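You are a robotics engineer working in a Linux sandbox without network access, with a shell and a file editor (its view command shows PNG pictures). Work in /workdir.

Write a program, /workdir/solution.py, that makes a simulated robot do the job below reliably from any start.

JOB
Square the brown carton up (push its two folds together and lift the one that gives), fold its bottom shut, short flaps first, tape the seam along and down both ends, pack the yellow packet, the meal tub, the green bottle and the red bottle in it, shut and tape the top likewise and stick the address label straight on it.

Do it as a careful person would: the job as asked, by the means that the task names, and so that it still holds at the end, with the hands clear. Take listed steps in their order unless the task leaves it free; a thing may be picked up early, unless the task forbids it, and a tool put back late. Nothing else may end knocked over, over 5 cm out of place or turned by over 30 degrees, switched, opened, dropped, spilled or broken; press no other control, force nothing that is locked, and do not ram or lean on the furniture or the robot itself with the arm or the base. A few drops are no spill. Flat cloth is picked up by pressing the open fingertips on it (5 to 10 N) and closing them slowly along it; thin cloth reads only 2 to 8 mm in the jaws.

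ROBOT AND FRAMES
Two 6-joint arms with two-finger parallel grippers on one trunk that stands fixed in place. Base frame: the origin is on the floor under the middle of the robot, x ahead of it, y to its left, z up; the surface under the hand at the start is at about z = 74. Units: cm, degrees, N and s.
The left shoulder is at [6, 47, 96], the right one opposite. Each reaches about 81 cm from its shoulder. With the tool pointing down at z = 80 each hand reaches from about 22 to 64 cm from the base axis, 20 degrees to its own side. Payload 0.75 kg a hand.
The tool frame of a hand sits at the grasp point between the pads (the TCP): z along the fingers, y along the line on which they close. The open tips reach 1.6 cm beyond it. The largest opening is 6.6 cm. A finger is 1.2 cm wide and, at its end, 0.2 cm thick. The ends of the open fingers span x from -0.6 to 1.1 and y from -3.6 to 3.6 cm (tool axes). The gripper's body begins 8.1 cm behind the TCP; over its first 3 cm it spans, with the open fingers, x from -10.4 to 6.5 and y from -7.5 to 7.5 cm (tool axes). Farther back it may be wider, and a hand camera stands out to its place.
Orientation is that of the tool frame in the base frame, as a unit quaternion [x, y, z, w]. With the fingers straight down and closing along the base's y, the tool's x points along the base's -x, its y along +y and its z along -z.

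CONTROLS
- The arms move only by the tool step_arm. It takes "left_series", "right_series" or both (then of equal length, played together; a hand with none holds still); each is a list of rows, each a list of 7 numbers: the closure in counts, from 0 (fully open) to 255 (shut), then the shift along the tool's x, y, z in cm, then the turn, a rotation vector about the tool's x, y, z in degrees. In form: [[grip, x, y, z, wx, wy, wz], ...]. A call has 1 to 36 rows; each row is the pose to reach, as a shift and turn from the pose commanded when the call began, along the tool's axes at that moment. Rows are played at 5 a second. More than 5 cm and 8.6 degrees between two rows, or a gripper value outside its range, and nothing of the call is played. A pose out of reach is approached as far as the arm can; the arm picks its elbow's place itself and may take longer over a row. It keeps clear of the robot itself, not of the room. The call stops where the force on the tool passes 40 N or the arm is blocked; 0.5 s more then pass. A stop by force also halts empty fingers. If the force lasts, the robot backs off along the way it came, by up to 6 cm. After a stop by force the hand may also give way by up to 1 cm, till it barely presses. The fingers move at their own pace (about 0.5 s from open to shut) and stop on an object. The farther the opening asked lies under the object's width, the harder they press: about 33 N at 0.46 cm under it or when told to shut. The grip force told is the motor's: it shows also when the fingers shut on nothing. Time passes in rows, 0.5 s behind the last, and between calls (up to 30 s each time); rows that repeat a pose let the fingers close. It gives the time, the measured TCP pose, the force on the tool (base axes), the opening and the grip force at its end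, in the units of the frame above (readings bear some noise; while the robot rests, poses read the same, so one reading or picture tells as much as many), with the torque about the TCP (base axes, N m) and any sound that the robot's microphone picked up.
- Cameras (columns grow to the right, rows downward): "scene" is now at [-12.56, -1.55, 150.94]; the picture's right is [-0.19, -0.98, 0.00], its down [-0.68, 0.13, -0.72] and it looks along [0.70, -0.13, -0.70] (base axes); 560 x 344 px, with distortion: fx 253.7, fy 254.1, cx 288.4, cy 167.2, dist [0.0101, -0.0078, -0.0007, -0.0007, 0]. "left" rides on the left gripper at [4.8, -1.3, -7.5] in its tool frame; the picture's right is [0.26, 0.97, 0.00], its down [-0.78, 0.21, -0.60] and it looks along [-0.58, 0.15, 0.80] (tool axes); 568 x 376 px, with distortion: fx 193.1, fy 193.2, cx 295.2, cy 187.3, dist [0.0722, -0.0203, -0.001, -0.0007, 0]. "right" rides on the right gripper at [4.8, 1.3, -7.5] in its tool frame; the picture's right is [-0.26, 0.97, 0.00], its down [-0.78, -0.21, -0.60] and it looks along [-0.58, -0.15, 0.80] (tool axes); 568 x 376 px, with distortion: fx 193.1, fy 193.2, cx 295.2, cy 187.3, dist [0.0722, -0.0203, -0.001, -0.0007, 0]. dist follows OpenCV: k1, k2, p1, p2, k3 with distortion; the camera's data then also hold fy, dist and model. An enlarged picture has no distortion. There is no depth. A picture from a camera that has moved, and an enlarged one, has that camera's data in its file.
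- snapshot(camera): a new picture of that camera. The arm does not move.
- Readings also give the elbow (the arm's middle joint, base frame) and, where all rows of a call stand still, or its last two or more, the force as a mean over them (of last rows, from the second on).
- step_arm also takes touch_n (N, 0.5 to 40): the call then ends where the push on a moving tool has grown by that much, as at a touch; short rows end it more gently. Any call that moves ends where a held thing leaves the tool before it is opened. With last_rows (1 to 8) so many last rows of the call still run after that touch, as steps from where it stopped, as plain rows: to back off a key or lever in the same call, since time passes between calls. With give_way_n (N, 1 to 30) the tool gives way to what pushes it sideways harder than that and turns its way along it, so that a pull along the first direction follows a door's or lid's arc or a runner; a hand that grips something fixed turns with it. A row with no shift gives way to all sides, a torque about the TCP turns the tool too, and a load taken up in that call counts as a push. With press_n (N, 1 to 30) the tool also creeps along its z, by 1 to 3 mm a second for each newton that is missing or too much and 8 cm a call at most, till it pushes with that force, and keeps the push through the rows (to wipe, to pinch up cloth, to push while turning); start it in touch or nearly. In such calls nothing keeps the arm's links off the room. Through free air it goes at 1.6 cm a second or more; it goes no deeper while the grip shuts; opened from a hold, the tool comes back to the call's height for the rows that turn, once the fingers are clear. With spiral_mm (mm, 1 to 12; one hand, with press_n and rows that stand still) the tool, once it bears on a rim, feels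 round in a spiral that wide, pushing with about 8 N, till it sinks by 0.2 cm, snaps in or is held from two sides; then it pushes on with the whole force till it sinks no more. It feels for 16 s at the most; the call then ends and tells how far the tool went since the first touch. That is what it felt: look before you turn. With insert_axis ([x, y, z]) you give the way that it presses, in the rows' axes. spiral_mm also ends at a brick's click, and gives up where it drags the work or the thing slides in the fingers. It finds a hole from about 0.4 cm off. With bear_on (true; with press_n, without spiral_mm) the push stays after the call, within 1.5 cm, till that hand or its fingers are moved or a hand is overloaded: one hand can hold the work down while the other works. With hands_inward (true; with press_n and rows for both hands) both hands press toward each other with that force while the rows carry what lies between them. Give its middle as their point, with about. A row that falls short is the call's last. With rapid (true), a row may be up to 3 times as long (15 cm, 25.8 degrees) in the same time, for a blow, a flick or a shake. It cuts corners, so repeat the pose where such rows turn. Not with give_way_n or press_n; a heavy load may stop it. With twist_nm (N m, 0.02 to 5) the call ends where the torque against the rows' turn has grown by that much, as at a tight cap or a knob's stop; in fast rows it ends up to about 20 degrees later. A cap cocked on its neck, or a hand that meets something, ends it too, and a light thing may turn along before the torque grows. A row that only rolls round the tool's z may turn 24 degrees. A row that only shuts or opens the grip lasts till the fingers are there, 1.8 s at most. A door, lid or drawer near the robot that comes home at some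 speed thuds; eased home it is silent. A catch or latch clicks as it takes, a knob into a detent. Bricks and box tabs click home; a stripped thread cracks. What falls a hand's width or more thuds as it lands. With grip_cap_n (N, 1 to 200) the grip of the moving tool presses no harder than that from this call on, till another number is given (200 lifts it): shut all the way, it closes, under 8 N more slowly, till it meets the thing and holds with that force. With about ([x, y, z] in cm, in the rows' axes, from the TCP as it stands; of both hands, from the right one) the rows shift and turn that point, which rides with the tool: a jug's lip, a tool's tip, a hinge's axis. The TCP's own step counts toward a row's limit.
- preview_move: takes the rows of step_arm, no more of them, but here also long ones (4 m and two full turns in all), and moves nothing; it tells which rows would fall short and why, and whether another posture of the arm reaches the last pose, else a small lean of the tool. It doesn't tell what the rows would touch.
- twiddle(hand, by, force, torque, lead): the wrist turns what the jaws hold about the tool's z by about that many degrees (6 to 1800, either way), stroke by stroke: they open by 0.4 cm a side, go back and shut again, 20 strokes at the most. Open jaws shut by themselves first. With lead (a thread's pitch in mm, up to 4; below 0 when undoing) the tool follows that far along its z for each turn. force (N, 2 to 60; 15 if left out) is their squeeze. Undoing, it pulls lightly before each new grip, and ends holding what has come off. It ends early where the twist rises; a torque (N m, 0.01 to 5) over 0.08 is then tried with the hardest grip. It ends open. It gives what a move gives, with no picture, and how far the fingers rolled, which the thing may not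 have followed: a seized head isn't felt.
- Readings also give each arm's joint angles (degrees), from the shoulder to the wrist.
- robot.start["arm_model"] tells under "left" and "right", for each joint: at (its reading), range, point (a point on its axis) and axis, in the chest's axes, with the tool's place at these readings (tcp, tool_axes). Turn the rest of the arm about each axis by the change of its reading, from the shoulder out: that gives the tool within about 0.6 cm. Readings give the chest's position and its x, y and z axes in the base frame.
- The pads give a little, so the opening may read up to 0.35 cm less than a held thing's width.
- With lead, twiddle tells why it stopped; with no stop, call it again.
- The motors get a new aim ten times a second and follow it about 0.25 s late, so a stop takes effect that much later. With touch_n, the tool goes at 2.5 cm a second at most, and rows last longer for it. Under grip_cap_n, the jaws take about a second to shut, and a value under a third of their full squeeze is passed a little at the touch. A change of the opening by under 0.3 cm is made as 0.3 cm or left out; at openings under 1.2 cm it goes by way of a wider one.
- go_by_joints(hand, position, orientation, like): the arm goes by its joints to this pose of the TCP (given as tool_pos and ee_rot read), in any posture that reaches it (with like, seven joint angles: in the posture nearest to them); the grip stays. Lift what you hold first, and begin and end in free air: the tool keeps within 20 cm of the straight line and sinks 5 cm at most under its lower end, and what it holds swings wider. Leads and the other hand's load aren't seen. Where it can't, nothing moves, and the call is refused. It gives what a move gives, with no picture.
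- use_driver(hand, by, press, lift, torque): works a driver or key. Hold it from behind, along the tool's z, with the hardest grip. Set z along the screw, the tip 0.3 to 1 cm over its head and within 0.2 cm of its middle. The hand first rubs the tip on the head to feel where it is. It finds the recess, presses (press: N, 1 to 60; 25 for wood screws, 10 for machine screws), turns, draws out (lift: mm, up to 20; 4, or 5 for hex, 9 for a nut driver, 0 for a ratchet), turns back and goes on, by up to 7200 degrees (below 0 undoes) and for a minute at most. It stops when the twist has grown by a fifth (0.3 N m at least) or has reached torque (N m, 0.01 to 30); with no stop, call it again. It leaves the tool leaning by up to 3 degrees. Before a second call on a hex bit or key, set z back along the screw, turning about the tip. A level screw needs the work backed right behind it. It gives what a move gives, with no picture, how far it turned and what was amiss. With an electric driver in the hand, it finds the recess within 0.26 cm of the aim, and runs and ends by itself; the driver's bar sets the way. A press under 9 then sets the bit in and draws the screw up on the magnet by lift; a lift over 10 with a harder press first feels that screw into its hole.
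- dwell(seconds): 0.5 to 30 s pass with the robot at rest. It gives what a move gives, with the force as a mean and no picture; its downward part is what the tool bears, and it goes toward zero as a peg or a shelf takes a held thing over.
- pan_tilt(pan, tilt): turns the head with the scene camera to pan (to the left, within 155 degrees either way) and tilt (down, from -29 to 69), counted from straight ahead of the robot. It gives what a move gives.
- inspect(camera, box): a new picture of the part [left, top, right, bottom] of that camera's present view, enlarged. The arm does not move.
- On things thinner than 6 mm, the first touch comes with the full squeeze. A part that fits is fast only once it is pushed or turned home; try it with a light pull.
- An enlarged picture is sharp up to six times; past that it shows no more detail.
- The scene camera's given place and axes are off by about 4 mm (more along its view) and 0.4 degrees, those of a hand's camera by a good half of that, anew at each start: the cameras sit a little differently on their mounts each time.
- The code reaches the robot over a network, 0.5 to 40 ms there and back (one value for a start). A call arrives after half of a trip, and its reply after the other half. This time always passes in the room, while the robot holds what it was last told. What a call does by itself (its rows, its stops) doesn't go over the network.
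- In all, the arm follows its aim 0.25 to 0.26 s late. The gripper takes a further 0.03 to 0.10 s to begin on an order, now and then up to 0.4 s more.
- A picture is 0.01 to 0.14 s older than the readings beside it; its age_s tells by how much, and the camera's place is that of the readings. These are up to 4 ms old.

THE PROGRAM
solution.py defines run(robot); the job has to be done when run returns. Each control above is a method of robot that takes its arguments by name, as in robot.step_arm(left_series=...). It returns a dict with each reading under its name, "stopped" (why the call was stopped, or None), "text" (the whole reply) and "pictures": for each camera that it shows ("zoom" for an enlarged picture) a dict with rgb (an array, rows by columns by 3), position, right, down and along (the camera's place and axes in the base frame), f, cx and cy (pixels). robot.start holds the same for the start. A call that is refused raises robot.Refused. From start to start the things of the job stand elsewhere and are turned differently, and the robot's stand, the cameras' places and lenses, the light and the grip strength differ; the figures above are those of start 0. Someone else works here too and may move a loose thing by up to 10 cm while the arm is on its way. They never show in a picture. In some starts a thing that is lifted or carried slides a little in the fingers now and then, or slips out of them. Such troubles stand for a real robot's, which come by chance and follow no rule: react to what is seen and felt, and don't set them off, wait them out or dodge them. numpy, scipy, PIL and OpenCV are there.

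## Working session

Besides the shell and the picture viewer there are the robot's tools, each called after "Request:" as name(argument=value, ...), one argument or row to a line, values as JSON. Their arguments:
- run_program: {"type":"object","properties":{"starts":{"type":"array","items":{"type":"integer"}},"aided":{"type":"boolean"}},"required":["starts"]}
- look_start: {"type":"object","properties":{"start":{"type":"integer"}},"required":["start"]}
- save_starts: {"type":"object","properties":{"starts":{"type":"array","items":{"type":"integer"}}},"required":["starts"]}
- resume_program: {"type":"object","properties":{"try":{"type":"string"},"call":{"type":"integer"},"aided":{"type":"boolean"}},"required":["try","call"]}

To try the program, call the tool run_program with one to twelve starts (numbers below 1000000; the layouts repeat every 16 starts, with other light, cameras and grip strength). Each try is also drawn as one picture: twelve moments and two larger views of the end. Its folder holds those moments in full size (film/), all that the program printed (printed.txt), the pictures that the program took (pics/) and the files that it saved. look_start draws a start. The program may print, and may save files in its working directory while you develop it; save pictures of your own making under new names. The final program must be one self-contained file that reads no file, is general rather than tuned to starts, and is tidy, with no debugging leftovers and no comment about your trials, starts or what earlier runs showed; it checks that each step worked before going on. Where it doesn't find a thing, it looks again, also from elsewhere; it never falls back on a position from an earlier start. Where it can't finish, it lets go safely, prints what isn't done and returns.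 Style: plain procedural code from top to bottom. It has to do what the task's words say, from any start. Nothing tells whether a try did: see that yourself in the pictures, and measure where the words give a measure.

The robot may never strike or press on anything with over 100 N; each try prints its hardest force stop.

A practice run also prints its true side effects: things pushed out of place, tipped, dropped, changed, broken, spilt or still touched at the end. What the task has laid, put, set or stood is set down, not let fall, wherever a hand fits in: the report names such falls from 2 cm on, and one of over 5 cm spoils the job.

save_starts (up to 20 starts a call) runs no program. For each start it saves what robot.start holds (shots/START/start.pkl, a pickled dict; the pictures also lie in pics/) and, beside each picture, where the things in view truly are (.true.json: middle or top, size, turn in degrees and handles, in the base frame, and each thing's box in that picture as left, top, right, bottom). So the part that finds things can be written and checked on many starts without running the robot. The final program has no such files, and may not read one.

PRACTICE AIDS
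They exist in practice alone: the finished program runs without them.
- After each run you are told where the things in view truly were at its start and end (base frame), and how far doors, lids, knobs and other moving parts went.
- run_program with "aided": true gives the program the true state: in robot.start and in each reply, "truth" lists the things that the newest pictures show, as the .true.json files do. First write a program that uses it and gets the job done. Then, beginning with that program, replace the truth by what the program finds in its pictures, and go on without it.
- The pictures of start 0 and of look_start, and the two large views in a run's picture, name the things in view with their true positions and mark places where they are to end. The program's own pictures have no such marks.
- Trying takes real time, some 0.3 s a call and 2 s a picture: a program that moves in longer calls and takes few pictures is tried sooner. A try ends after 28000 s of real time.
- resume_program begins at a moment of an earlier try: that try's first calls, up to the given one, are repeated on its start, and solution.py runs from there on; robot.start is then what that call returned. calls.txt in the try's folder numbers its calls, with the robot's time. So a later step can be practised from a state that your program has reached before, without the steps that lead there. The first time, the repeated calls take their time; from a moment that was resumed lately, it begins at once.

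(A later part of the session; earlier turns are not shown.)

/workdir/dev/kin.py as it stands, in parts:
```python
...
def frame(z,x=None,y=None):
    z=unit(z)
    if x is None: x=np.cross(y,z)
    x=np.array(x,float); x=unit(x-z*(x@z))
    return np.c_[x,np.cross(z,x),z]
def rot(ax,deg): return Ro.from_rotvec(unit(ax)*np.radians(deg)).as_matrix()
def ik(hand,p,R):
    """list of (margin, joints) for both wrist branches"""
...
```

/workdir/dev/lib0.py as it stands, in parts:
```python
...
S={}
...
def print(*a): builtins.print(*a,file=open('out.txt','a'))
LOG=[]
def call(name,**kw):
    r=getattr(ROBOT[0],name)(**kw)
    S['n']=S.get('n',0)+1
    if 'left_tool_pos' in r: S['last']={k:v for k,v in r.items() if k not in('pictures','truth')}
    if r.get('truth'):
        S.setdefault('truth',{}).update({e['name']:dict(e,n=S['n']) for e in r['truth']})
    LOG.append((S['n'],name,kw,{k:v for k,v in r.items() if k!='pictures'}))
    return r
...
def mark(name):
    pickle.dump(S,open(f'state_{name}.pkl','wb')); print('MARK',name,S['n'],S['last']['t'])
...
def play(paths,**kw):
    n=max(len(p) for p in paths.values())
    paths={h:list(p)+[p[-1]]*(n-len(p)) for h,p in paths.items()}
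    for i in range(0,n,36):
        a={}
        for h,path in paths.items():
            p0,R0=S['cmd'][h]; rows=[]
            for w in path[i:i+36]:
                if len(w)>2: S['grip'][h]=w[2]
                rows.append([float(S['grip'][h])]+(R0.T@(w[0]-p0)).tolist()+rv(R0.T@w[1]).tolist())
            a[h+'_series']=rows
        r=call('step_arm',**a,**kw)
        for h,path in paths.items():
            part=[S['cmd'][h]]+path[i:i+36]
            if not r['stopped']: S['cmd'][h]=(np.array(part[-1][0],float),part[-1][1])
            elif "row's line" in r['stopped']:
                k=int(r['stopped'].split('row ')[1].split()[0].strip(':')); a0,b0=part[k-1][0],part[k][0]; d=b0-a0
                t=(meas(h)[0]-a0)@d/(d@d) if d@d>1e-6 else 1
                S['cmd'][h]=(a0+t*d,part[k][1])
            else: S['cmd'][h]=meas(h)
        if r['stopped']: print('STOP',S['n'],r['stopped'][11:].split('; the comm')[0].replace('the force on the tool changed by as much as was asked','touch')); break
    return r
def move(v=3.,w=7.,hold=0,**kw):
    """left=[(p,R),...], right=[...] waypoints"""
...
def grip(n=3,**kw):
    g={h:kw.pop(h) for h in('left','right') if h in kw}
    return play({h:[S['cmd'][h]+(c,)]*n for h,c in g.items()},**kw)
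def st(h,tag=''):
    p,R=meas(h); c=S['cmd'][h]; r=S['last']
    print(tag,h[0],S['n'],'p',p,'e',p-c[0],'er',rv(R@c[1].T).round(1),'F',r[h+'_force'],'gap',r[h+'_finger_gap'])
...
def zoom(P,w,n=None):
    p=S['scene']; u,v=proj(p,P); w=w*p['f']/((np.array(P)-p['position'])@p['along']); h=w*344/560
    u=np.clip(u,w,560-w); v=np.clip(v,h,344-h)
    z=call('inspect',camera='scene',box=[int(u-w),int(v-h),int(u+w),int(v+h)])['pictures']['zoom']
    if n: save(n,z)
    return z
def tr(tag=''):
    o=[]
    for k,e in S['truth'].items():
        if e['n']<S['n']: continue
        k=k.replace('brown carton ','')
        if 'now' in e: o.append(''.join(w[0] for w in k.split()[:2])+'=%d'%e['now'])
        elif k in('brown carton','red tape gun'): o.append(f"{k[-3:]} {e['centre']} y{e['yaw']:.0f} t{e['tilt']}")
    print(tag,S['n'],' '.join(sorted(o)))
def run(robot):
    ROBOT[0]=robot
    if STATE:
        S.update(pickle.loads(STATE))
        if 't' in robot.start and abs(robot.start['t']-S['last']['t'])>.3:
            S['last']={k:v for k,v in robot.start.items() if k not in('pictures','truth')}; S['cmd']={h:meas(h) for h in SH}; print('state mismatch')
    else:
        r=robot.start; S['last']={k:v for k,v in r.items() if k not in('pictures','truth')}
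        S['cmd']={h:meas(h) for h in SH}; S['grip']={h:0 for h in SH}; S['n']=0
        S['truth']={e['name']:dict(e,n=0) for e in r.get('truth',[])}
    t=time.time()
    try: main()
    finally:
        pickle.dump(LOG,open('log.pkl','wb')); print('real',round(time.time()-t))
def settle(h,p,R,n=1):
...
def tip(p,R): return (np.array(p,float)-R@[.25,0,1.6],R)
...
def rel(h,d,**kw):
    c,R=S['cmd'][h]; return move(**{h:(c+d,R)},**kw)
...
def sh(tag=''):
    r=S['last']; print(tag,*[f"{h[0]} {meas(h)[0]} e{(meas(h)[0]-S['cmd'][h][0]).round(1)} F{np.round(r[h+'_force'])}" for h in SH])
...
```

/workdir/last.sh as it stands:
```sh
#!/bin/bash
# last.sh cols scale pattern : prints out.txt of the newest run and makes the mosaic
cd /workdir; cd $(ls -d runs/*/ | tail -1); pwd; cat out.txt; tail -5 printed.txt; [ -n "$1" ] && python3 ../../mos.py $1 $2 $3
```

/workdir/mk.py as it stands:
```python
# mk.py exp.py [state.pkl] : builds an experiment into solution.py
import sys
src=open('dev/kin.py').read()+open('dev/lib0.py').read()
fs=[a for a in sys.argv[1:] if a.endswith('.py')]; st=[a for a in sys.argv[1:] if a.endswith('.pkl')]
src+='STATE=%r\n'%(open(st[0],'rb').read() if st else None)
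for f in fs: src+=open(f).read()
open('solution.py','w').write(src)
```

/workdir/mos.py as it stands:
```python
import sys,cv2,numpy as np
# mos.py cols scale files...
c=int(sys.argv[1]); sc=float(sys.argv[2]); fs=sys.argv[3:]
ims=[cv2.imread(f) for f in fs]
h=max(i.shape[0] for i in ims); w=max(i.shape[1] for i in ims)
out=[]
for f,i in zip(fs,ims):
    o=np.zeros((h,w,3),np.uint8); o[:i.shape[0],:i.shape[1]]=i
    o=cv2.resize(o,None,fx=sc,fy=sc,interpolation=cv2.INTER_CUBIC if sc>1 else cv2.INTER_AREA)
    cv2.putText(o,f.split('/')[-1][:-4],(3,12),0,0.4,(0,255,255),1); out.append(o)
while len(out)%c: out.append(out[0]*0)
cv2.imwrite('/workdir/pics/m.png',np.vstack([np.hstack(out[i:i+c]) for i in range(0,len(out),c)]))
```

```bash
cd /workdir; ./last.sh 2 1 'a?.png'
```

```text
/workdir/runs/020_start6
(90.2, [46.8, -12.8, 74.2], -90.0, 1) l [44.73 -0.1  82.51] e[-1.1 -0.3 -0.8] F[ 8. -8. -4.] r [ 46.7  -25.    90.86] e[ 0.2 -1.   0.7] F[-3. -4.  7.]
(90.4, [46.8, -12.8, 74.2], -90.0, 1) l [44.98  7.81 98.15] e[-0.9 -0.4 -1.2] F[-1.  0. -4.] r [ 46.7  -24.95  90.86] e[ 0.2 -0.9  0.7] F[-3. -4.  6.]
(108.8, [46.8, -12.8, 74.3], -90.0, 1) l [44.96  7.83 98.2 ] e[-0.9 -0.4 -1.1] F[-0.  1. -5.] r [ 46.63 -20.2   90.14] e[ 0.1 -0.3  0.9] F[-3. -2.  8.]
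(128.2, [46.6, -12.3, 74.2], -91.0, 0) l [44.97  7.83 98.27] e[-0.9 -0.4 -1.1] F[ 0. -1. -4.] r [ 46.21 -16.16  86.59] e[-0.3 -0.8 -0. ] F[-6. -5.  1.]
(135.0, [47.6, -9.6, 74.2], -92.0, 0) l [44.99  7.85 98.33] e[-0.9 -0.4 -1. ] F[-0. -0. -3.] r [ 47.34 -12.99  84.78] e[ 0.8 -1.   2.1] F[ -9. -11.  20.]
STOP 39 row 3 (right hand): the force on the tool passed its limit at 40 N (the readings are from after the stop)
(135.0, [48.4, -8.1, 74.2], -92.0, 0) l [45.01  7.88 98.35] e[-0.8 -0.3 -1. ] F[-2.  1. -0.] r [ 48.11 -11.61  84.78] e[0. 0. 0.] F[-2. -2.  2.]
(127.2, [47.8, -7.1, 74.2], -93.0, 0) l [45.02  7.88 98.35] e[-0.8 -0.3 -1. ] F[-0.  0.  0.] r [ 46.69 -12.34  85.23] e[ 0.2 -0.  -0.6] F[ 7.  4. -3.]
(99.1, [48.0, -5.6, 74.2], -92.0, 0) l [45.02  7.87 98.35] e[-0.8 -0.4 -1. ] F[-1.  1.  0.] r [ 46.54 -15.65  90.39] e[ 0.   0.3 -0.5] F[ 9.  4. -2.]
(85.7, [48.0, -5.6, 74.2], -92.0, 0) l [45.02  7.87 98.35] e[-0.8 -0.4 -1. ] F[-1.  0. -0.] r [ 46.48 -21.36  94.23] e[-0.   0.2 -0.4] F[ 9.  4. -0.]
(85.7, [48.0, -5.6, 74.2], -92.0, 0) l [45.02  7.87 98.35] e[-0.8 -0.4 -1. ] F[-1.  0. -1.] r [ 46.21 -26.39  99.76] e[-0.3  0.2 -0.9] F[-1.  0. -4.]
(85.7, [48.0, -5.6, 74.2], -92.0, 0) l [45.03  7.87 98.35] e[-0.8 -0.4 -1. ] F[-1. -0.  0.] r [ 46.32 -26.43 100.12] e[-0.2  0.2 -0.5] F[ 1.  0. -2.]
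 46 bb=0 bt=0 bw=94 fb=1 lb=0 lt=0 lw=85 rb=0 rt=0 rw=85 ton [48.0, -5.6, 74.2] y-92 t0
MARK tube 46 86.8
real 30
```

View /workdir/pics/m.png

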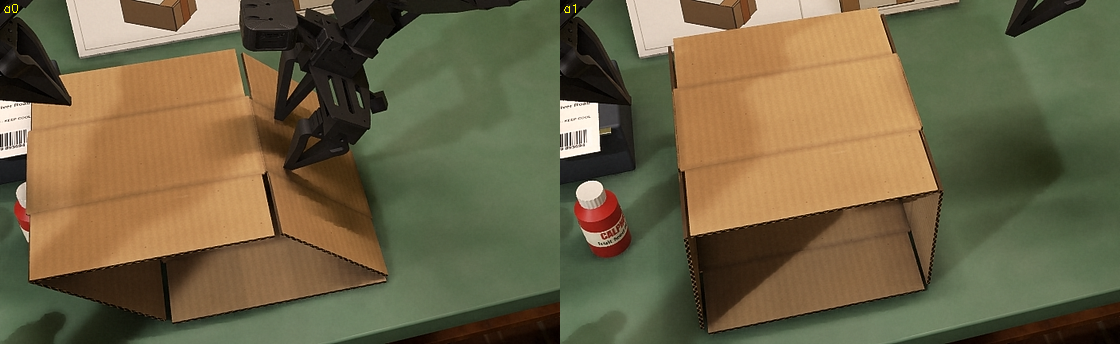

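```bash
cd /workdir
cat > /tmp/a.py <<'E'
exec(open('dev/kin.py').read())
np.set_printoptions(precision=0,suppress=True)
for sx in (1,-1):
  for t,p in((0,[30,-8,89.5]),(0,[39,-8,89.5]),(30,[42,-10,104]),(60,[46,-12,104]),(90,[52,-15,96])):
    R=rot([0,1,0],t)@frame([1,0,0],[0,sx,0]); print(sx,t,ik('right',p,R))
E
python3 /tmp/a.py
```

```text
1 0 [(np.float64(30.200360759788488), array([  84.,   40.,    0.,  109.,  -95.,   87., -121.])), (np.float64(18.030276439230022), array([ 84.,  40.,   0., 109.,  85., -87.,  59.]))]
1 0 [(np.float64(28.272263642848145), array([  72.,   42.,    0.,  104., -106.,   80., -122.])), (np.float64(25.164504462045045), array([ 72.,  42.,   0., 104.,  74., -80.,  58.]))]
1 30 [(np.float64(-0.5680002568053624), array([  63.,   14.,    0.,   95.,  -66.,   58., -176.])), (np.float64(47.072588415925885), array([ 63.,  14.,   0.,  95., 114., -58.,   4.]))]
1 60 [(np.float64(31.033174011403474), array([ 49.,  21.,   0.,  71., -24.,  70., 144.])), (np.float64(18.856455269190093), array([ 49.,  21.,   0.,  71., 156., -70., -36.]))]
1 90 [(np.float64(21.64613529136932), array([ 35.,  48.,   0.,  33.,  -0.,  99., 125.])), (np.float64(-5.0), array([ 35.,  48.,   0.,  33., 180., -99., -55.]))]
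-1 0 [(np.float64(30.200360759788488), array([ 84.,  40.,   0., 109., -95.,  87.,  59.])), (np.float64(18.030276439230022), array([  84.,   40.,    0.,  109.,   85.,  -87., -121.]))]
-1 0 [(np.float64(28.272263642848145), array([  72.,   42.,    0.,  104., -106.,   80.,   58.])), (np.float64(25.164504462045045), array([  72.,   42.,    0.,  104.,   74.,  -80., -122.]))]
-1 30 [(np.float64(55.95894319607623), array([ 63.,  14.,   0.,  95., -66.,  58.,   4.])), (np.float64(-0.5680002568053624), array([  63.,   14.,    0.,   95.,  114.,  -58., -176.]))]
-1 60 [(np.float64(49.43731965812293), array([ 49.,  21.,   0.,  71., -24.,  70., -36.])), (np.float64(18.856455269190093), array([ 49.,  21.,   0.,  71., 156., -70., 144.]))]
-1 90 [(np.float64(21.64613529136932), array([ 35.,  48.,   0.,  33.,  -0.,  99., -55.])), (np.float64(-5.0), array([ 35.,  48.,   0.,  33., 180., -99., 125.]))]
```

```bash
cd /workdir; cat > dev/e8.py <<'E'
def main():
    e=S['truth']['brown carton back bottom flap']; p=np.array(e['pivot'])
    R=frame([1,0,0],[0,-1,0])
    move(left=([40,28,108],D))
    grip(right=100)
    move(right=[([30,-20,102],R),(p+[-12,0,.8],R)]); st('right')
    move(right=(p+[1,0,.8],R),hold=1); st('right'); grip(right=255); st('right'); tr()
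    zoom([45,-10,86],32,'a0')
    move(right=[(p+[-1,-1,6],rot(Y,20)@R),(p+[0,-3,11],rot(Y,50)@R)],hold=1); st('right'); tr()
    zoom([45,-10,86],32,'a1')
    move(right=([50,-12,95],rot(Y,90)@R),hold=2); st('right'); tr()
    zoom([45,-10,86],32,'a2')
    move(right=([50,-12,91.7],None),v=.5,hold=2); st('right'); tr()
    grip(right=100); tr()
    rel('right',[0,0,14]); move(right=([40,-35,108],None)); tr()
    zoom([45,-10,86],32,'a3'); tr(); mark('up')
E
python3 mk.py dev/e8.py runs/020_start6/state_tube.pkl
```

```text
(no output)
```

Request:
resume_program(
  try="020_start6",
  call=46,
  aided=true,
)

```text
start 6: the program ran to its end; ended at 110 s after 15 calls; force stops 1, the hardest at 40 N; side effects: order right bottom is still touched; picture: runs/021_start6/film.png
truly, at the start (base frame, cm): brown carton middle [50.0, -4.0, 74.2], turned -90.0 degrees; yellow packet middle [54.6, 31.7, 75.7], turned -180.0 degrees; brown carton inside top [45.3, -4.0, 81.8], turned -90.0 degrees; meal tub middle [49.8, 24.4, 76.2], turned 177.0 degrees; green bottle middle [33.6, 21.8, 78.2], turned -9.0 degrees; red bottle middle [49.0, 13.8, 78.2], turned 50.0 degrees; address label middle [61.0, 17.0, 81.5], turned -90.0 degrees; brown carton left bottom flap middle [41.3, -0.5, 74.8], turned to 0.0 degrees (shut 90.0, open 0.0); brown carton front bottom flap middle [40.9, -4.0, 74.2], turned to 0.0 degrees (shut 90.0, open 0.0); brown carton back bottom flap middle [40.9, -19.0, 75.1], turned to 0.0 degrees (shut 90.0, open 0.0); brown carton left wall middle [50.0, -0.5, 74.8], turned to 2.0 degrees (shut 90.0, open 0.0); label feeder middle [63.6, 17.0, 77.7], turned -90.0 degrees; brown carton back wall middle [50.0, -19.0, 75.1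], turned to 178.0 degrees (shut 90.0, open 0.0); brown carton left top flap middle [58.7, -0.5, 74.8], turned to 0.0 degrees (shut 90.0, open 0.0)
truly, at the end (base frame, cm): brown carton middle [35.5, -17.2, 86.9], turned -126.0 degrees; yellow packet middle [54.6, 31.7, 75.7], turned -180.0 degrees; brown carton inside top [41.7, -21.7, 91.6], turned -126.0 degrees; meal tub middle [49.8, 24.4, 76.2], turned 177.0 degrees; green bottle middle [33.6, 21.8, 78.2], turned -9.0 degrees; red bottle middle [49.2, 14.1, 78.2], turned 50.0 degrees; address label middle [61.0, 17.0, 81.5], turned -90.0 degrees; brown carton right bottom flap middle [34.1, -31.9, 95.6], turned to -1.6 degrees (shut 90.0, open 0.0); brown carton back bottom flap middle [46.0, -28.3, 96.0], turned to 0.8 degrees (shut 90.0, open 0.0); brown carton right wall middle [34.2, -31.8, 86.9], turned to 78.8 degrees (shut 90.0, open 0.0); brown carton back wall middle [46.1, -28.4, 86.9], turned to 101.2 degrees (shut 90.0, open 0.0); brown carton front bottom flap middle [35.6, -17.2, 96.0], turned to 1.1 degrees (shut 90.0, open 0.0); brown carton left bottom flap middle [47.4, -13.7, 95.6], turned to 0.0 degrees (shut 90.0, open 0.0); brown carton right top flap middle [34.2, -31.8, 78.2], turned to 0.1 degrees (shut 90.0, open 0.0); brown carton back top flap middle [46.0, -28.3, 77.8], turned to 0.4 degrees (shut 90.0, open 0.0); brown carton left wall middle [47.4, -13.7, 86.9], turned to 78.8 degrees (shut 90.0, open 0.0)
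truly, parts that move: brown carton left bottom flap turns from 90 (shut) to 0 (open) degrees: 0 at the start, 0 to 0 on the way, 0 at the end; brown carton front bottom flap turns from 90 (shut) to 0 (open) degrees: 0 at the start, 0 to 1.1 on the way, 1.1 at the end; brown carton back bottom flap turns from 90 (shut) to 0 (open) degrees: 0 at the start, 0 to 0.8 on the way, 0.8 at the end; brown carton left wall turns from 90 (shut) to 0 (open) degrees: 2 at the start, 2 to 135 on the way, 78.8 at the end; brown carton back wall turns from 90 (shut) to 0 (open) degrees: 178 at the start, 45 to 178 on the way, 101.2 at the end; brown carton left top flap turns from 90 (shut) to 0 (open) degrees: 0 at the start, 0 to 0 on the way, 0 at the end; brown carton right wall turns from 90 (shut) to 0 (open) degrees: 89.2 at the start, 78.8 to 135 on the way, 78.8 at the end; brown carton right top flap turns from 90 (shut) to 0 (open) degrees: 0.1 at the start, 0.1 to 0.1 on the way, 0.1 at the end
```

```bash
cd /workdir; ./last.sh 2 1 'a?.png'
```

```text
/workdir/runs/021_start6
 r 49 p [31.24 -6.86 90.56] e [ 0.64 -0.36  0.26] er [ 0.1 -0.7 -0.3] F [0.2, -6.1, 3.1] gap 3.98
 r 50 p [43.72 -6.72 90.48] e [ 0.12 -0.22  0.18] er [ 0.2 -0.4 -0.5] F [-4.5, -6.8, 2.2] gap 3.98
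 r 51 p [43.72 -6.62 90.34] e [ 0.12 -0.12  0.04] er [-0.2 -0.4 -0.2] F [-2.5, -6.0, 2.5] gap 0.27
 51 bb=0 bt=0 bw=94 fb=1 lb=0 lt=0 lw=85 rb=0 rt=0 rw=85 ton [48.6, -5.3, 74.5] y-90 t1
 r 53 p [42.39 -9.47 99.08] e [-0.21  0.03 -1.42] er [-1.4  0.4 -0.1] F [-0.9, 0.3, -5.8] gap 0.27
 53 bb=0 bt=0 bw=98 fb=1 lb=0 lw=81 rb=0 rt=0 rw=81 ton [34.3, -7.4, 84.9] y-91 t49
 r 55 p [ 49.93 -12.1   95.06] e [-0.07 -0.1   0.06] er [-0.5 -0.2 -0.6] F [-12.1, -10.1, -5.6] gap 0.27
 55 bb=0 bt=0 bw=98 fb=1 lb=0 lw=81 rb=0 rt=0 rw=81 ton [34.9, -9.8, 88.8] y-92 t88
 r 57 p [ 50.21 -11.86  92.62] e [0.21 0.14 0.92] er [ 0.3 -0.8 -0.3] F [8.4, 7.0, 10.6] gap 0.29
 57 bb=0 bt=0 bw=97 fb=1 lb=0 lw=82 rb=0 rt=0 rw=82 ton [35.0, -9.5, 86.9] y-92 t90
 58 bb=0 bt=0 bw=97 fb=1 lb=0 lw=82 rb=0 rt=0 rw=82 ton [35.0, -9.5, 86.9] y-92 t90
 60 bb=0 bt=0 bw=101 fb=1 lb=0 lw=78 rb=-1 rt=0 rw=78 ton [35.5, -17.2, 86.9] y-126 t90
 61 bb=0 bt=0 bw=101 fb=1 lb=0 lw=78 rb=-1 rt=0 rw=78 ton [35.5, -17.2, 86.9] y-126 t90
MARK up 61 110.3
real 35
```

View /workdir/pics/m.png

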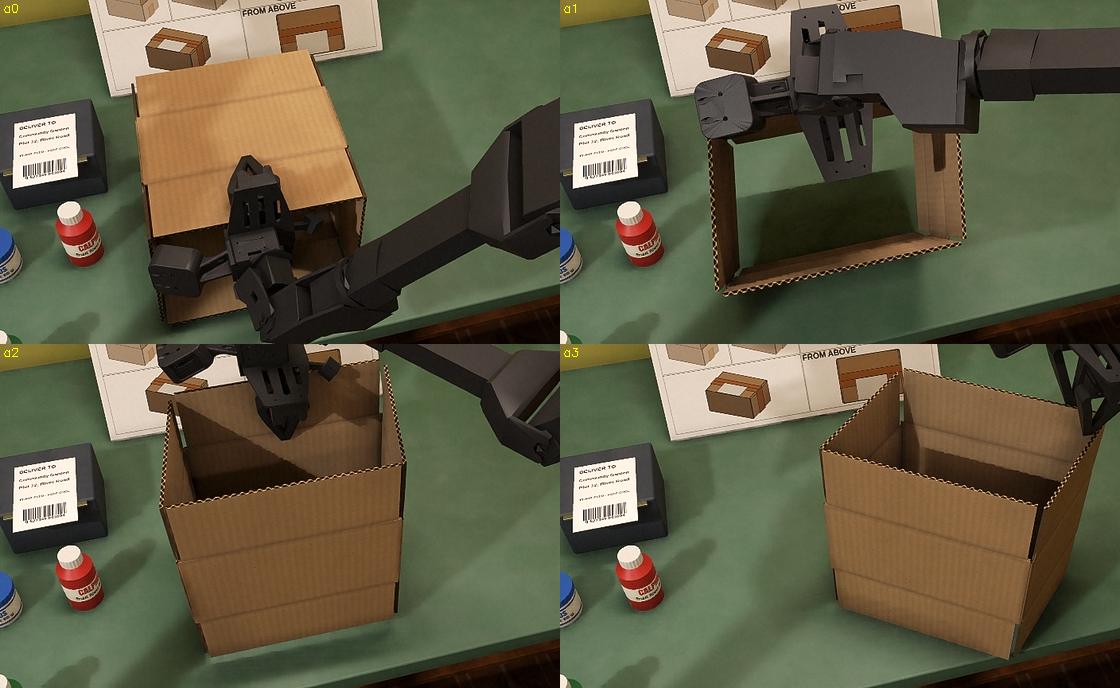

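```bash
cd /workdir; python3 - <<'E'
s=open('dev/lib0.py').read()
s=s.replace("def call(name,**kw):\n","STATES={}\ndef call(name,**kw):\n    STATES[S['n']]=pickle.dumps(S)\n")
s=s.replace("pickle.dump(LOG,open('log.pkl','wb'));","STATES[S['n']]=pickle.dumps(S); pickle.dump(STATES,open('states.pkl','wb')); pickle.dump(LOG,open('log.pkl','wb'));")
s=s.replace("""        a={}
        for h,path in paths.items():
            p0,R0=S['cmd'][h]; rows=[]
            for w in path[i:i+36]:
                if len(w)>2: S['grip'][h]=w[2]
                rows.append([float(S['grip'][h])]""","""        a={}; G=dict(S['grip'])
        for h,path in paths.items():
            p0,R0=S['cmd'][h]; rows=[]
            m=min(max(x[0] for x in ik(h,w[0],w[1])) for w in path[i:i+36])
            if m<0: print('REACH',h,round(m),S['n']+1)
            for w in path[i:i+36]:
                if len(w)>2: G[h]=w[2]
                rows.append([float(G[h])]""")
s=s.replace("r=call('step_arm',**a,**kw)\n","r=call('step_arm',**a,**kw); S['grip']=G\n")
open('dev/lib0.py','w').write(s)
open('mk.py','w').write('''# mk.py exp.py [RUNNO:CALL | state.pkl] : builds an experiment into solution.py
import sys,glob,pickle
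src=open('dev/kin.py').read()+open('dev/lib0.py').read()
fs=[a for a in sys.argv[1:] if a.endswith('.py')]; st=None
for a in sys.argv[1:]:
    if a.endswith('.pkl'): st=open(a,'rb').read()
    elif ':' in a:
        r,n=a.split(':'); st=pickle.load(open(glob.glob(f'runs/{r}*/states.pkl')[0],'rb'))[int(n)]
src+='STATE=%r\\n'%st
for f in fs: src+=open(f).read()
open('solution.py','w').write(src)
''')
E
cat > dev/e9.py <<'E'
def box():
    T=S['truth']; a=np.array(T['brown carton']['centre']); b=np.array(T['brown carton back wall']['centre']); return (a+b)/2
def main():
    S['n']=58; S['cmd']['right']=(np.array([50,-12,91.7]),rot(Y,90)@frame([1,0,0],[0,-1,0])); S['cmd']['left']=(np.array([40.,28,108]),D)
    RL=frame([.1,-.5,-1],x=[-1,0,0]); RR=frame([.1,.5,-1],x=[-1,0,0])
    move(right=[([50,-12,97],None),([49,-12,104],rot(X,30)@S['cmd']['right'][1]),([42,-26,105],RR)])
    c=box(); c[2]=91.8; print(c); S['c']=c
    grip(left=255,right=255)
    def fa(t,s,r=6): a=np.radians(t); return tip(c+[0,s*(11-r*np.sin(a)+.4*np.cos(a)),r*np.cos(a)+.4*np.sin(a)],RL if s>0 else RR)
    move(left=(fa(-30,1)[0]+[0,0,8],RL),right=(fa(-30,-1)[0]+[0,0,8],RR))
    move(left=fa(-30,1),right=fa(-30,-1)); mark('pre')
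    def sweep(a,b,**k):
        ts=np.linspace(a,b,int(abs(b-a)/10)+2)[1:]
        move(left=[fa(t,1) for t in ts],right=[fa(t,-1) for t in ts],**k)
    for i,t in enumerate((45,90,120,140)):
        sweep(-20,t,hold=1); tr(t); sh()
        if t==120: zoom([45,-10,88],28,'a0')
        sweep(t,-20); tr('rel')
    call('dwell',seconds=10); tr('later')
    zoom([45,-10,88],28,'a1')
E
python3 mk.py dev/e9.py runs/021_start6/state_up.pkl
```

```text
(no output)
```

Request:
resume_program(
  try="021_start6",
  call=58,
  aided=true,
)

```text
start 6: the program ran to its end; ended at 152 s after 15 calls; force stops 0; side effects: none; picture: runs/022_start6/film.png
truly, at the start (base frame, cm): brown carton middle [50.0, -4.0, 74.2], turned -90.0 degrees; yellow packet middle [54.6, 31.7, 75.7], turned -180.0 degrees; brown carton inside top [45.3, -4.0, 81.8], turned -90.0 degrees; meal tub middle [49.8, 24.4, 76.2], turned 177.0 degrees; green bottle middle [33.6, 21.8, 78.2], turned -9.0 degrees; red bottle middle [49.0, 13.8, 78.2], turned 50.0 degrees; address label middle [61.0, 17.0, 81.5], turned -90.0 degrees; brown carton left bottom flap middle [41.3, -0.5, 74.8], turned to 0.0 degrees (shut 90.0, open 0.0); brown carton front bottom flap middle [40.9, -4.0, 74.2], turned to 0.0 degrees (shut 90.0, open 0.0); brown carton back bottom flap middle [40.9, -19.0, 75.1], turned to 0.0 degrees (shut 90.0, open 0.0); brown carton left wall middle [50.0, -0.5, 74.8], turned to 2.0 degrees (shut 90.0, open 0.0); label feeder middle [63.6, 17.0, 77.7], turned -90.0 degrees; brown carton back wall middle [50.0, -19.0, 75.1], turned to 178.0 degrees (shut 90.0, open 0.0); brown carton left top flap middle [58.7, -0.5, 74.8], turned to 0.0 degrees (shut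 90.0, open 0.0)
truly, at the end (base frame, cm): brown carton middle [33.9, -11.4, 86.9], turned -86.0 degrees; yellow packet middle [54.6, 31.7, 75.7], turned -180.0 degrees; brown carton inside top [41.6, -10.9, 91.6], turned -86.0 degrees; meal tub middle [49.8, 24.4, 76.2], turned 177.0 degrees; green bottle middle [33.6, 21.8, 78.2], turned -9.0 degrees; red bottle middle [49.2, 14.1, 78.2], turned 50.0 degrees; address label middle [61.0, 17.0, 81.5], turned -90.0 degrees; brown carton right bottom flap middle [42.2, -19.0, 93.5], turned to 64.6 degrees (shut 90.0, open 0.0); brown carton left bottom flap middle [41.0, -3.7, 93.0], turned to 72.2 degrees (shut 90.0, open 0.0); brown carton left wall middle [40.9, -0.1, 86.9], turned to 87.4 degrees (shut 90.0, open 0.0); brown carton right wall middle [42.3, -22.4, 86.9], turned to 87.4 degrees (shut 90.0, open 0.0); brown carton back bottom flap middle [49.3, -11.1, 96.0], turned to -0.9 degrees (shut 90.0, open 0.0); brown carton front bottom flap middle [33.8, -11.4, 96.0], turned to -1.5 degrees (shut 90.0, open 0.0); brown carton back wall middle [49.3, -11.1, 86.9], turned to 92.6 degrees (shut 90.0, open 0.0); brown carton left top flap middle [40.9, -0.1, 78.2], turned to 0.0 degrees (shut 90.0, open 0.0); brown carton right top flap middle [42.3, -22.4, 78.2], turned to 0.1 degrees (shut 90.0, open 0.0)
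truly, parts that move: brown carton left bottom flap turns from 90 (shut) to 0 (open) degrees: 0 at the start, 0 to 131.2 on the way, 72.2 at the end; brown carton front bottom flap turns from 90 (shut) to 0 (open) degrees: 0 at the start, -1.6 to 1.1 on the way, -1.5 at the end; brown carton back bottom flap turns from 90 (shut) to 0 (open) degrees: 0 at the start, -2.9 to 0 on the way, -0.9 at the end; brown carton left wall turns from 90 (shut) to 0 (open) degrees: 2 at the start, 2 to 87.9 on the way, 87.4 at the end; brown carton back wall turns from 90 (shut) to 0 (open) degrees: 178 at the start, 92.1 to 178 on the way, 92.6 at the end; brown carton left top flap turns from 90 (shut) to 0 (open) degrees: 0 at the start, 0 to 0 on the way, 0 at the end; brown carton right wall turns from 90 (shut) to 0 (open) degrees: 85.7 at the start, 81.9 to 87.9 on the way, 87.4 at the end; brown carton back top flap turns from 90 (shut) to 0 (open) degrees: 0 at the start, 0 to 0.4 on the way, 0.4 at the end
```

```bash
cd /workdir; ./last.sh 2 1 'a?.png'
```

```text
/workdir/runs/022_start6
state mismatch
[ 42.6 -10.7  91.8]
MARK pre 62 115.8
45 63 bb=-2 bw=97 fb=0 lb=23 lt=0 lw=83 rb=40 rt=0 rw=83 ton [35.2, -10.7, 86.9] y-90 t90
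 l [43.79 -1.34 96.96] e[ 1.1  1.6 -0.8] F[-9. 18.  0.] r [ 43.13 -20.02  97.85] e[ 0.4 -1.6  0.1] F[-7. -9.  0.]
rel 64 bb=-1 bw=97 fb=0 lb=8 lt=0 lw=82 rb=17 rt=0 rw=82 ton [34.7, -10.9, 86.9] y-88 t90
90 65 bb=-1 bw=92 fb=-1 lb=81 lt=0 lw=87 rb=81 rt=0 rw=87 ton [35.3, -11.8, 86.9] y-87 t90
 l [43.56 -4.1  94.24] e[0.9 0.9 0.6] F[2. 2. 9.] r [ 43.29 -16.95  94.51] e[ 0.6 -0.5  0.9] F[ 2. -2.  6.]
rel 66 bb=-1 bw=93 fb=-1 lb=41 lt=0 lw=86 rb=40 rt=0 rw=86 ton [34.2, -12.0, 86.9] y-85 t90
120 67 bb=-1 bw=92 fb=-1 lb=129 lt=0 lw=87 rb=106 rt=0 rw=87 ton [34.6, -12.2, 86.9] y-85 t90
 l [41.57 -4.82 90.17] e[-1.1 -0.4 -0.4] F[ 5. -7.  4.] r [ 42.93 -16.9   91.42] e[0.2 0.1 0.8] F[1. 1. 5.]
rel 69 bb=-1 bw=92 fb=-1 lb=66 lt=0 lw=87 rb=54 rt=0 rw=87 ton [34.2, -12.0, 86.9] y-86 t90
140 70 bb=0 bw=92 fb=-1 lb=131 lt=0 lw=87 rb=124 rt=0 rw=87 ton [34.0, -11.6, 87.1] y-86 t90
 l [41.22 -4.43 89.83] e[-1.5 -1.3  0.9] F[  7. -11.  12.] r [ 42.61 -17.44  89.9 ] e[-0.1  0.8  1. ] F[1. 3. 5.]
rel 71 bb=0 bw=92 fb=-1 lb=72 lt=0 lw=87 rb=64 rt=0 rw=87 ton [33.9, -11.4, 86.9] y-86 t90
later 72 bb=0 bw=92 fb=-1 lb=72 lt=0 lw=87 rb=64 rt=0 rw=87 ton [33.9, -11.4, 86.9] y-86 t90
real 55
```

View /workdir/pics/m.png

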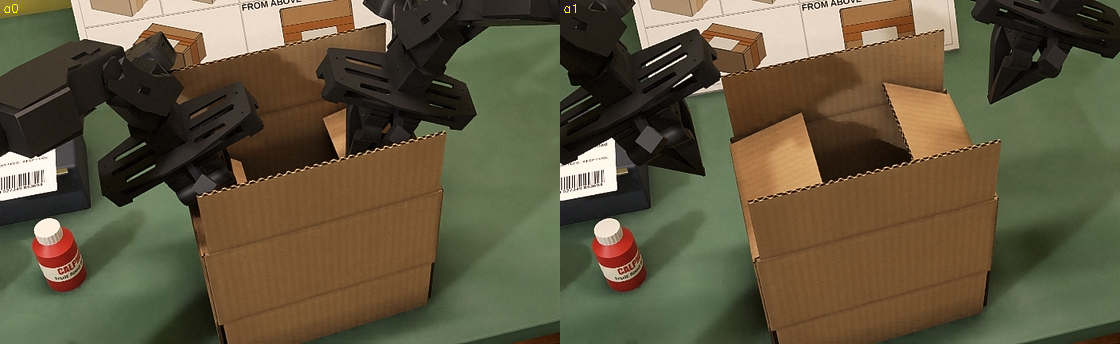

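```bash
cd /workdir
cat > dev/e10.py <<'E'
def box():
    T=S['truth']; a=np.array(T['brown carton']['centre']); b=np.array(T['brown carton back wall']['centre']); c=(a+b)/2; c[2]+=4.9; return c,rot(Z,T['brown carton']['yaw']+90)
def main():
    RL=frame([.1,-.5,-1],x=[-1,0,0]); RR=frame([.1,.5,-1],x=[-1,0,0]); c=S['c']
    def fa(t,s,r=6): a=np.radians(t); return tip(c+[0,s*(11-r*np.sin(a)+.4*np.cos(a)),r*np.cos(a)+.4*np.sin(a)],RL if s>0 else RR)
    def sweep(a,b,**k):
        ts=np.linspace(a,b,int(abs(b-a)/15)+2)[1:]
        move(left=[fa(t,1) for t in ts],right=[fa(t,-1) for t in ts],**k)
    sweep(-20,122,hold=1); tr(); call('dwell',seconds=30); tr()
    sweep(122,20); tr('rel')
    c,C=box()
    RL=frame([.1,-.9,-1],x=[-1,0,0]); RR=frame([.1,.9,-1],x=[-1,0,0])
    def fa(t,s,r=5.5): a=np.radians(t); return tip(c+C@[-s*(7.5-r*np.sin(a)+.7*np.cos(a)),s*np.interp(t,[40,80],[.5,3]),.4+r*np.cos(a)+.2*np.sin(a)],RL if s>0 else RR)
    rel('left',[0,0,5]);rel('right',[0,0,5])
    move(left=(fa(-30,1)[0]+[0,0,6],RL),right=(fa(-30,-1)[0]+[0,0,6],RR)); tr()
    move(left=fa(-30,1),right=fa(-30,-1)); tr(); zoom([45,-10,88],28,'a0')
    sweep(-30,30); tr(30); sweep(30,60); tr(60); sweep(60,92,hold=2); tr(90); sh(); zoom([45,-10,88],28,'a1')
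    sweep(92,98,hold=2); tr(98); sh()
    sweep(98,30); tr('rel'); zoom([45,-10,88],28,'a2')
    sweep(30,96);  call('dwell',seconds=30); tr(); sweep(96,30); tr('rel'); zoom([45,-10,88],28,'a3')
E
python3 mk.py dev/e10.py 022:62
```

```text
(no output)
```

Request:
resume_program(
  try="022_start6",
  call=62,
  aided=true,
)

```text
start 6: the program ran to its end; ended at 197 s after 19 calls; force stops 3, the hardest at 42 N; side effects: order back bottom is still touched; order front bottom is still touched; picture: runs/023_start6/film.png
truly, at the start (base frame, cm): brown carton middle [50.0, -4.0, 74.2], turned -90.0 degrees; yellow packet middle [54.6, 31.7, 75.7], turned -180.0 degrees; brown carton inside top [45.3, -4.0, 81.8], turned -90.0 degrees; meal tub middle [49.8, 24.4, 76.2], turned 177.0 degrees; green bottle middle [33.6, 21.8, 78.2], turned -9.0 degrees; red bottle middle [49.0, 13.8, 78.2], turned 50.0 degrees; address label middle [61.0, 17.0, 81.5], turned -90.0 degrees; brown carton left bottom flap middle [41.3, -0.5, 74.8], turned to 0.0 degrees (shut 90.0, open 0.0); brown carton front bottom flap middle [40.9, -4.0, 74.2], turned to 0.0 degrees (shut 90.0, open 0.0); brown carton back bottom flap middle [40.9, -19.0, 75.1], turned to 0.0 degrees (shut 90.0, open 0.0); brown carton left wall middle [50.0, -0.5, 74.8], turned to 2.0 degrees (shut 90.0, open 0.0); label feeder middle [63.6, 17.0, 77.7], turned -90.0 degrees; brown carton back wall middle [50.0, -19.0, 75.1], turned to 178.0 degrees (shut 90.0, open 0.0); brown carton left top flap middle [58.7, -0.5, 74.8], turned to 0.0 degrees (shut 90.0, open 0.0)
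truly, at the end (base frame, cm): brown carton middle [34.1, -16.9, 88.2], turned -107.0 degrees; yellow packet middle [54.6, 31.7, 75.7], turned -180.0 degrees; meal tub middle [49.8, 24.4, 76.2], turned 177.0 degrees; green bottle middle [33.6, 21.8, 78.2], turned -9.0 degrees; red bottle middle [49.2, 14.1, 78.2], turned 50.0 degrees; address label middle [61.0, 17.0, 81.5], turned -90.0 degrees; brown carton front bottom flap middle [35.0, -17.1, 97.3], turned to 1.5 degrees (shut 90.0, open 0.0); brown carton back bottom flap middle [49.5, -21.0, 96.0], turned to 2.3 degrees (shut 90.0, open 0.0); brown carton back wall middle [48.9, -20.8, 86.9], turned to 87.6 degrees (shut 90.0, open 0.0); brown carton right bottom flap middle [39.4, -27.9, 95.7], turned to 30.3 degrees (shut 90.0, open 0.0); brown carton left bottom flap middle [45.5, -8.7, 96.2], turned to 5.1 degrees (shut 90.0, open 0.0); brown carton right wall middle [38.2, -29.5, 87.5], turned to 92.4 degrees (shut 90.0, open 0.0); brown carton left wall middle [44.8, -8.2, 87.5], turned to 92.4 degrees (shut 90.0, open 0.0); brown carton front top flap middle [33.4, -16.7, 79.1], turned to 0.2 degrees (shut 90.0, open 0.0); brown carton back top flap middle [48.2, -20.6, 77.8], turned to -1.1 degrees (shut 90.0, open 0.0); brown carton right top flap middle [37.5, -29.3, 78.8], turned to 0.1 degrees (shut 90.0, open 0.0)
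truly, parts that move: brown carton left bottom flap turns from 90 (shut) to 0 (open) degrees: 0 at the start, 0 to 5.6 on the way, 5.1 at the end; brown carton front bottom flap turns from 90 (shut) to 0 (open) degrees: 0 at the start, -3.6 to 2.1 on the way, 1.5 at the end; brown carton back bottom flap turns from 90 (shut) to 0 (open) degrees: 0 at the start, -1.5 to 2.3 on the way, 2.3 at the end; brown carton left wall turns from 90 (shut) to 0 (open) degrees: 2 at the start, 2 to 100.3 on the way, 92.4 at the end; brown carton back wall turns from 90 (shut) to 0 (open) degrees: 178 at the start, 79.7 to 178 on the way, 87.6 at the end; brown carton left top flap turns from 90 (shut) to 0 (open) degrees: 0 at the start, 0 to 0 on the way, 0 at the end; brown carton right bottom flap turns from 90 (shut) to 0 (open) degrees: 0.1 at the start, 0.1 to 54.7 on the way, 30.3 at the end; brown carton right wall turns from 90 (shut) to 0 (open) degrees: 82.3 at the start, 82.3 to 100.3 on the way, 92.4 at the end
```

```bash
cd /workdir; ./last.sh 2 1 'a?.png'
```

```text
/workdir/runs/023_start6
 63 bb=-1 bt=1 bw=94 fb=0 ft=0 lb=5 lt=0 lw=85 rb=53 rw=85 ton [34.8, -17.4, 86.9] y-85 t90
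 64 bb=-1 bt=1 bw=94 fb=0 ft=0 lb=5 lt=0 lw=86 rb=54 rw=86 ton [34.8, -17.4, 86.9] y-85 t90
rel 65 bb=-1 bt=1 bw=95 fb=0 ft=0 lb=5 lt=0 lw=84 rb=30 rw=84 ton [34.8, -16.6, 86.9] y-85 t90
 68 bb=-1 bt=1 bw=95 fb=0 ft=0 lb=5 lt=0 lw=84 rb=30 rw=84 ton [34.8, -16.6, 86.9] y-85 t90
 69 bb=-1 bt=1 bw=95 fb=0 ft=0 lb=5 lt=0 lw=84 rb=30 rw=84 ton [34.9, -16.6, 87.1] y-85 t91
30 71 bb=1 bt=-1 bw=79 fb=-3 ft=1 lb=5 lw=100 rb=30 rt=0 rw=100 ton [33.9, -17.9, 86.9] y-105 t90
60 72 bb=1 bt=-3 bw=83 fb=-1 ft=8 lb=5 lw=96 rb=30 rt=0 rw=96 ton [33.0, -18.0, 86.8] y-107 t90
STOP 73 row 4 (right hand): the force on the tool passed its limit at 42 N (the readings are from after the stop)
90 73 bb=2 bt=-2 bw=85 fb=0 ft=1 lb=5 lw=94 rb=30 rt=0 rw=94 ton [32.6, -17.6, 86.9] y-108 t90
 l [ 30.56 -17.19  96.96] e[0. 0. 0.] F[-5. 12. -3.] r [ 48.68 -22.01  99.35] e[0. 0. 0.] F[-3. -0.  1.]
STOP 75 row 6 (right hand): the force on the tool passed its limit at 41 N (the readings are from after the stop)
98 75 bb=2 bt=0 bw=86 fb=0 ft=0 lb=5 lw=93 rb=30 rw=93 ton [33.2, -17.3, 86.9] y-109 t90
 l [ 31.38 -17.14  96.69] e[0. 0. 0.] F[-5.  8. -1.] r [ 49.17 -22.27  99.44] e[0. 0. 0.] F[1. 1. 2.]
rel 76 bb=2 bt=-1 bw=87 fb=1 ft=0 lb=5 lw=92 rb=30 rw=92 ton [34.1, -17.0, 88.2] y-107 t95
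STOP 78 row 5 (right hand): the force on the tool passed its limit at 42 N (the readings are from after the stop)
 79 bb=1 bt=1 bw=90 fb=2 ft=1 lb=5 lw=90 rb=30 rt=0 rw=90 ton [33.5, -16.8, 86.9] y-109 t90
rel 80 bb=2 bt=-1 bw=87 fb=1 ft=0 lb=5 lw=92 rb=30 rt=0 rw=92 ton [34.1, -16.9, 88.2] y-107 t95
real 115
```

View /workdir/pics/m.png

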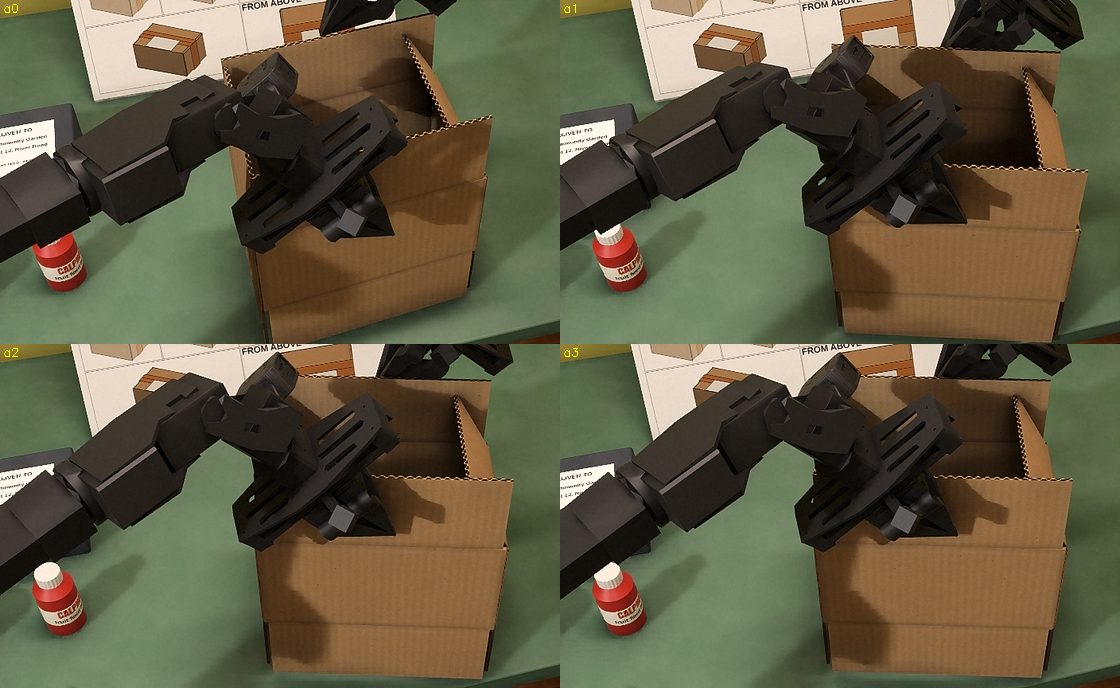

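```bash
cd /workdir
cat dev/e3.py | head -40; ls runs/008_start6 runs/005_start6 runs/006_start6; cat runs/008_start6/out.txt
```

```text
def settle(h,p,R,n=2):
    for i in range(n):
        m,Rm=meas(h); c,Rc=S['cmd'][h]
        move(**{h:(c+(np.array(p)-m),R@Rm.T@Rc)})
def main():
    D=frame([0,0,-1],[-1,0,0])
    jump('left',[25,50,105],D)
    call('pan_tilt',pan=-25,tilt=45); snap('scene')
    G=rot([0,0,1],10); g0=np.array([51.4,-42.1,76.9])
    gp=np.array([-4.0,-1.7,-.8]); P=g0+G@gp; R=G@D
    jump('right',P+[0,0,10],R); move(right=(P+[0,0,4],R)); settle('right',P+[0,0,4],R,1); st('right')
    c,Rc=S['cmd']['right']; move(right=(c-[0,0,4],Rc),v=1.5); st('right')
    grip(right=255,n=5); st('right'); print(S['last']['right_gripper_force'],S['last']['right_wrist_torque'])
    move(right=(P+[0,0,10],R),v=1); st('right');print(S['last']['right_wrist_torque'])
    zoom([50,-42,85],24,'a1'); tr(); snap('right','a2'); tr()
    call('dwell',seconds=3); snap('right'); tr()
    def U(psi,t=np.array([0,1.,0])):
        a=np.radians(psi); dn=np.array([0,0,-1.])
        x=np.cos(a)*dn+np.sin(a)*t; y=np.sin(a)*dn-np.cos(a)*t
        return np.c_[x,y,np.cross(x,y)]
    def at(r,psi):
        G=U(psi); return np.array(r)+G@(gp-[14.2,-5.05,0]),G@D
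    move(right=[(P+[0,0,24],R),at([50,-40,84],-45)],v=2,w=5); st('right'); print(S['last']['right_joint angles'],S['last']['right_wrist_torque'])
    zoom([50,-35,92],28,'a3'); tr(); snap('right','a4'); tr()
    mark('up')
runs/005_start6:
calls.txt
film
film.png
g0.png
h0.png
h1.png
h2.png
h3.png
h4.png
k0.png
k1.png
k2.png
k3.png
pics
printed.txt
s0.png
s1.png
solution.py

runs/006_start6:
calls.txt
film
film.png
log.pkl
pics
printed.txt
solution.py

runs/008_start6:
a1.pk
a1.png
a2.pk
a2.png
a3.pk
a3.png
a4.pk
a4.png
calls.txt
film
film.png
log.pkl
out.txt
pics
printed.txt
solution.py
state_up.pkl
 r 6 p [ 47.58 -44.36  79.84] e [-0.46  0.21 -0.45] er [ 0.  1. -0.] F [1.1, 0.7, 1.1] gap 6.59
 r 7 p [ 47.71 -44.36  76.  ] e [-0.33  0.21 -0.29] er [-0.1  0.7 -0. ] F [-0.2, -0.4, 4.1] gap 6.59
 r 8 p [ 47.76 -44.39  75.99] e [-0.28  0.18 -0.3 ] er [ 0.1  0.6 -0. ] F [-2.9, 0.8, 5.6] gap 2.19
26.2 [0.36, -0.11, -0.01]
 r 9 p [ 46.61 -44.57  84.19] e [-1.15 -0.1  -1.91] er [-0.4  2.8  0.3] F [-1.1, -0.3, -7.6] gap 2.19
[-0.03, 0.06, 0.06]
 10 bb=0 bt=0 bw=178 fb=0 ft=0 gun [50.7, -42.1, 83.0] y10 t26 ton [50.0, -4.0, 74.2] y-90 t0
 11 bb=0 bt=0 bw=178 fb=0 gun [50.7, -42.1, 83.0] y10 t26 rb=0 rw=2 ton [50.0, -4.0, 74.2] y-90 t0
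 13 bb=0 bt=0 bw=178 fb=0 gun [50.7, -42.1, 83.1] y10 t27 rb=0 rw=2 ton [50.0, -4.0, 74.2] y-90 t0
 r 15 p [ 50.15 -32.74  98.24] e [-0.65 -3.24 -1.  ] er [-20.2   8.4  21.2] F [1.5, -0.1, 0.3] gap 2.18
[16.7, 3.7, 0.0, 137.1, 175.6, 39.0, -60.7] [0.07, 0.38, 0.04]
 16 bb=0 bt=0 bw=178 fb=0 ft=0 gun [52.7, -36.5, 96.8] y-38 t93 lw=2 rb=0 rw=2 ton [50.0, -4.0, 74.2] y-90 t0
 17 bb=0 bt=0 bw=178 fb=0 ft=0 gun [52.7, -36.5, 96.8] y-38 t93 lb=0 lw=2 rb=0 ton [50.0, -4.0, 74.2] y-90 t0
MARK up 17 23.6
real 38
```

```bash
cd /workdir/runs/005_start6; python3 ../../mos.py 3 1 h0.png h1.png h2.png h3.png h4.png ../008_start6/a3.png
```

```text
(no output)
```

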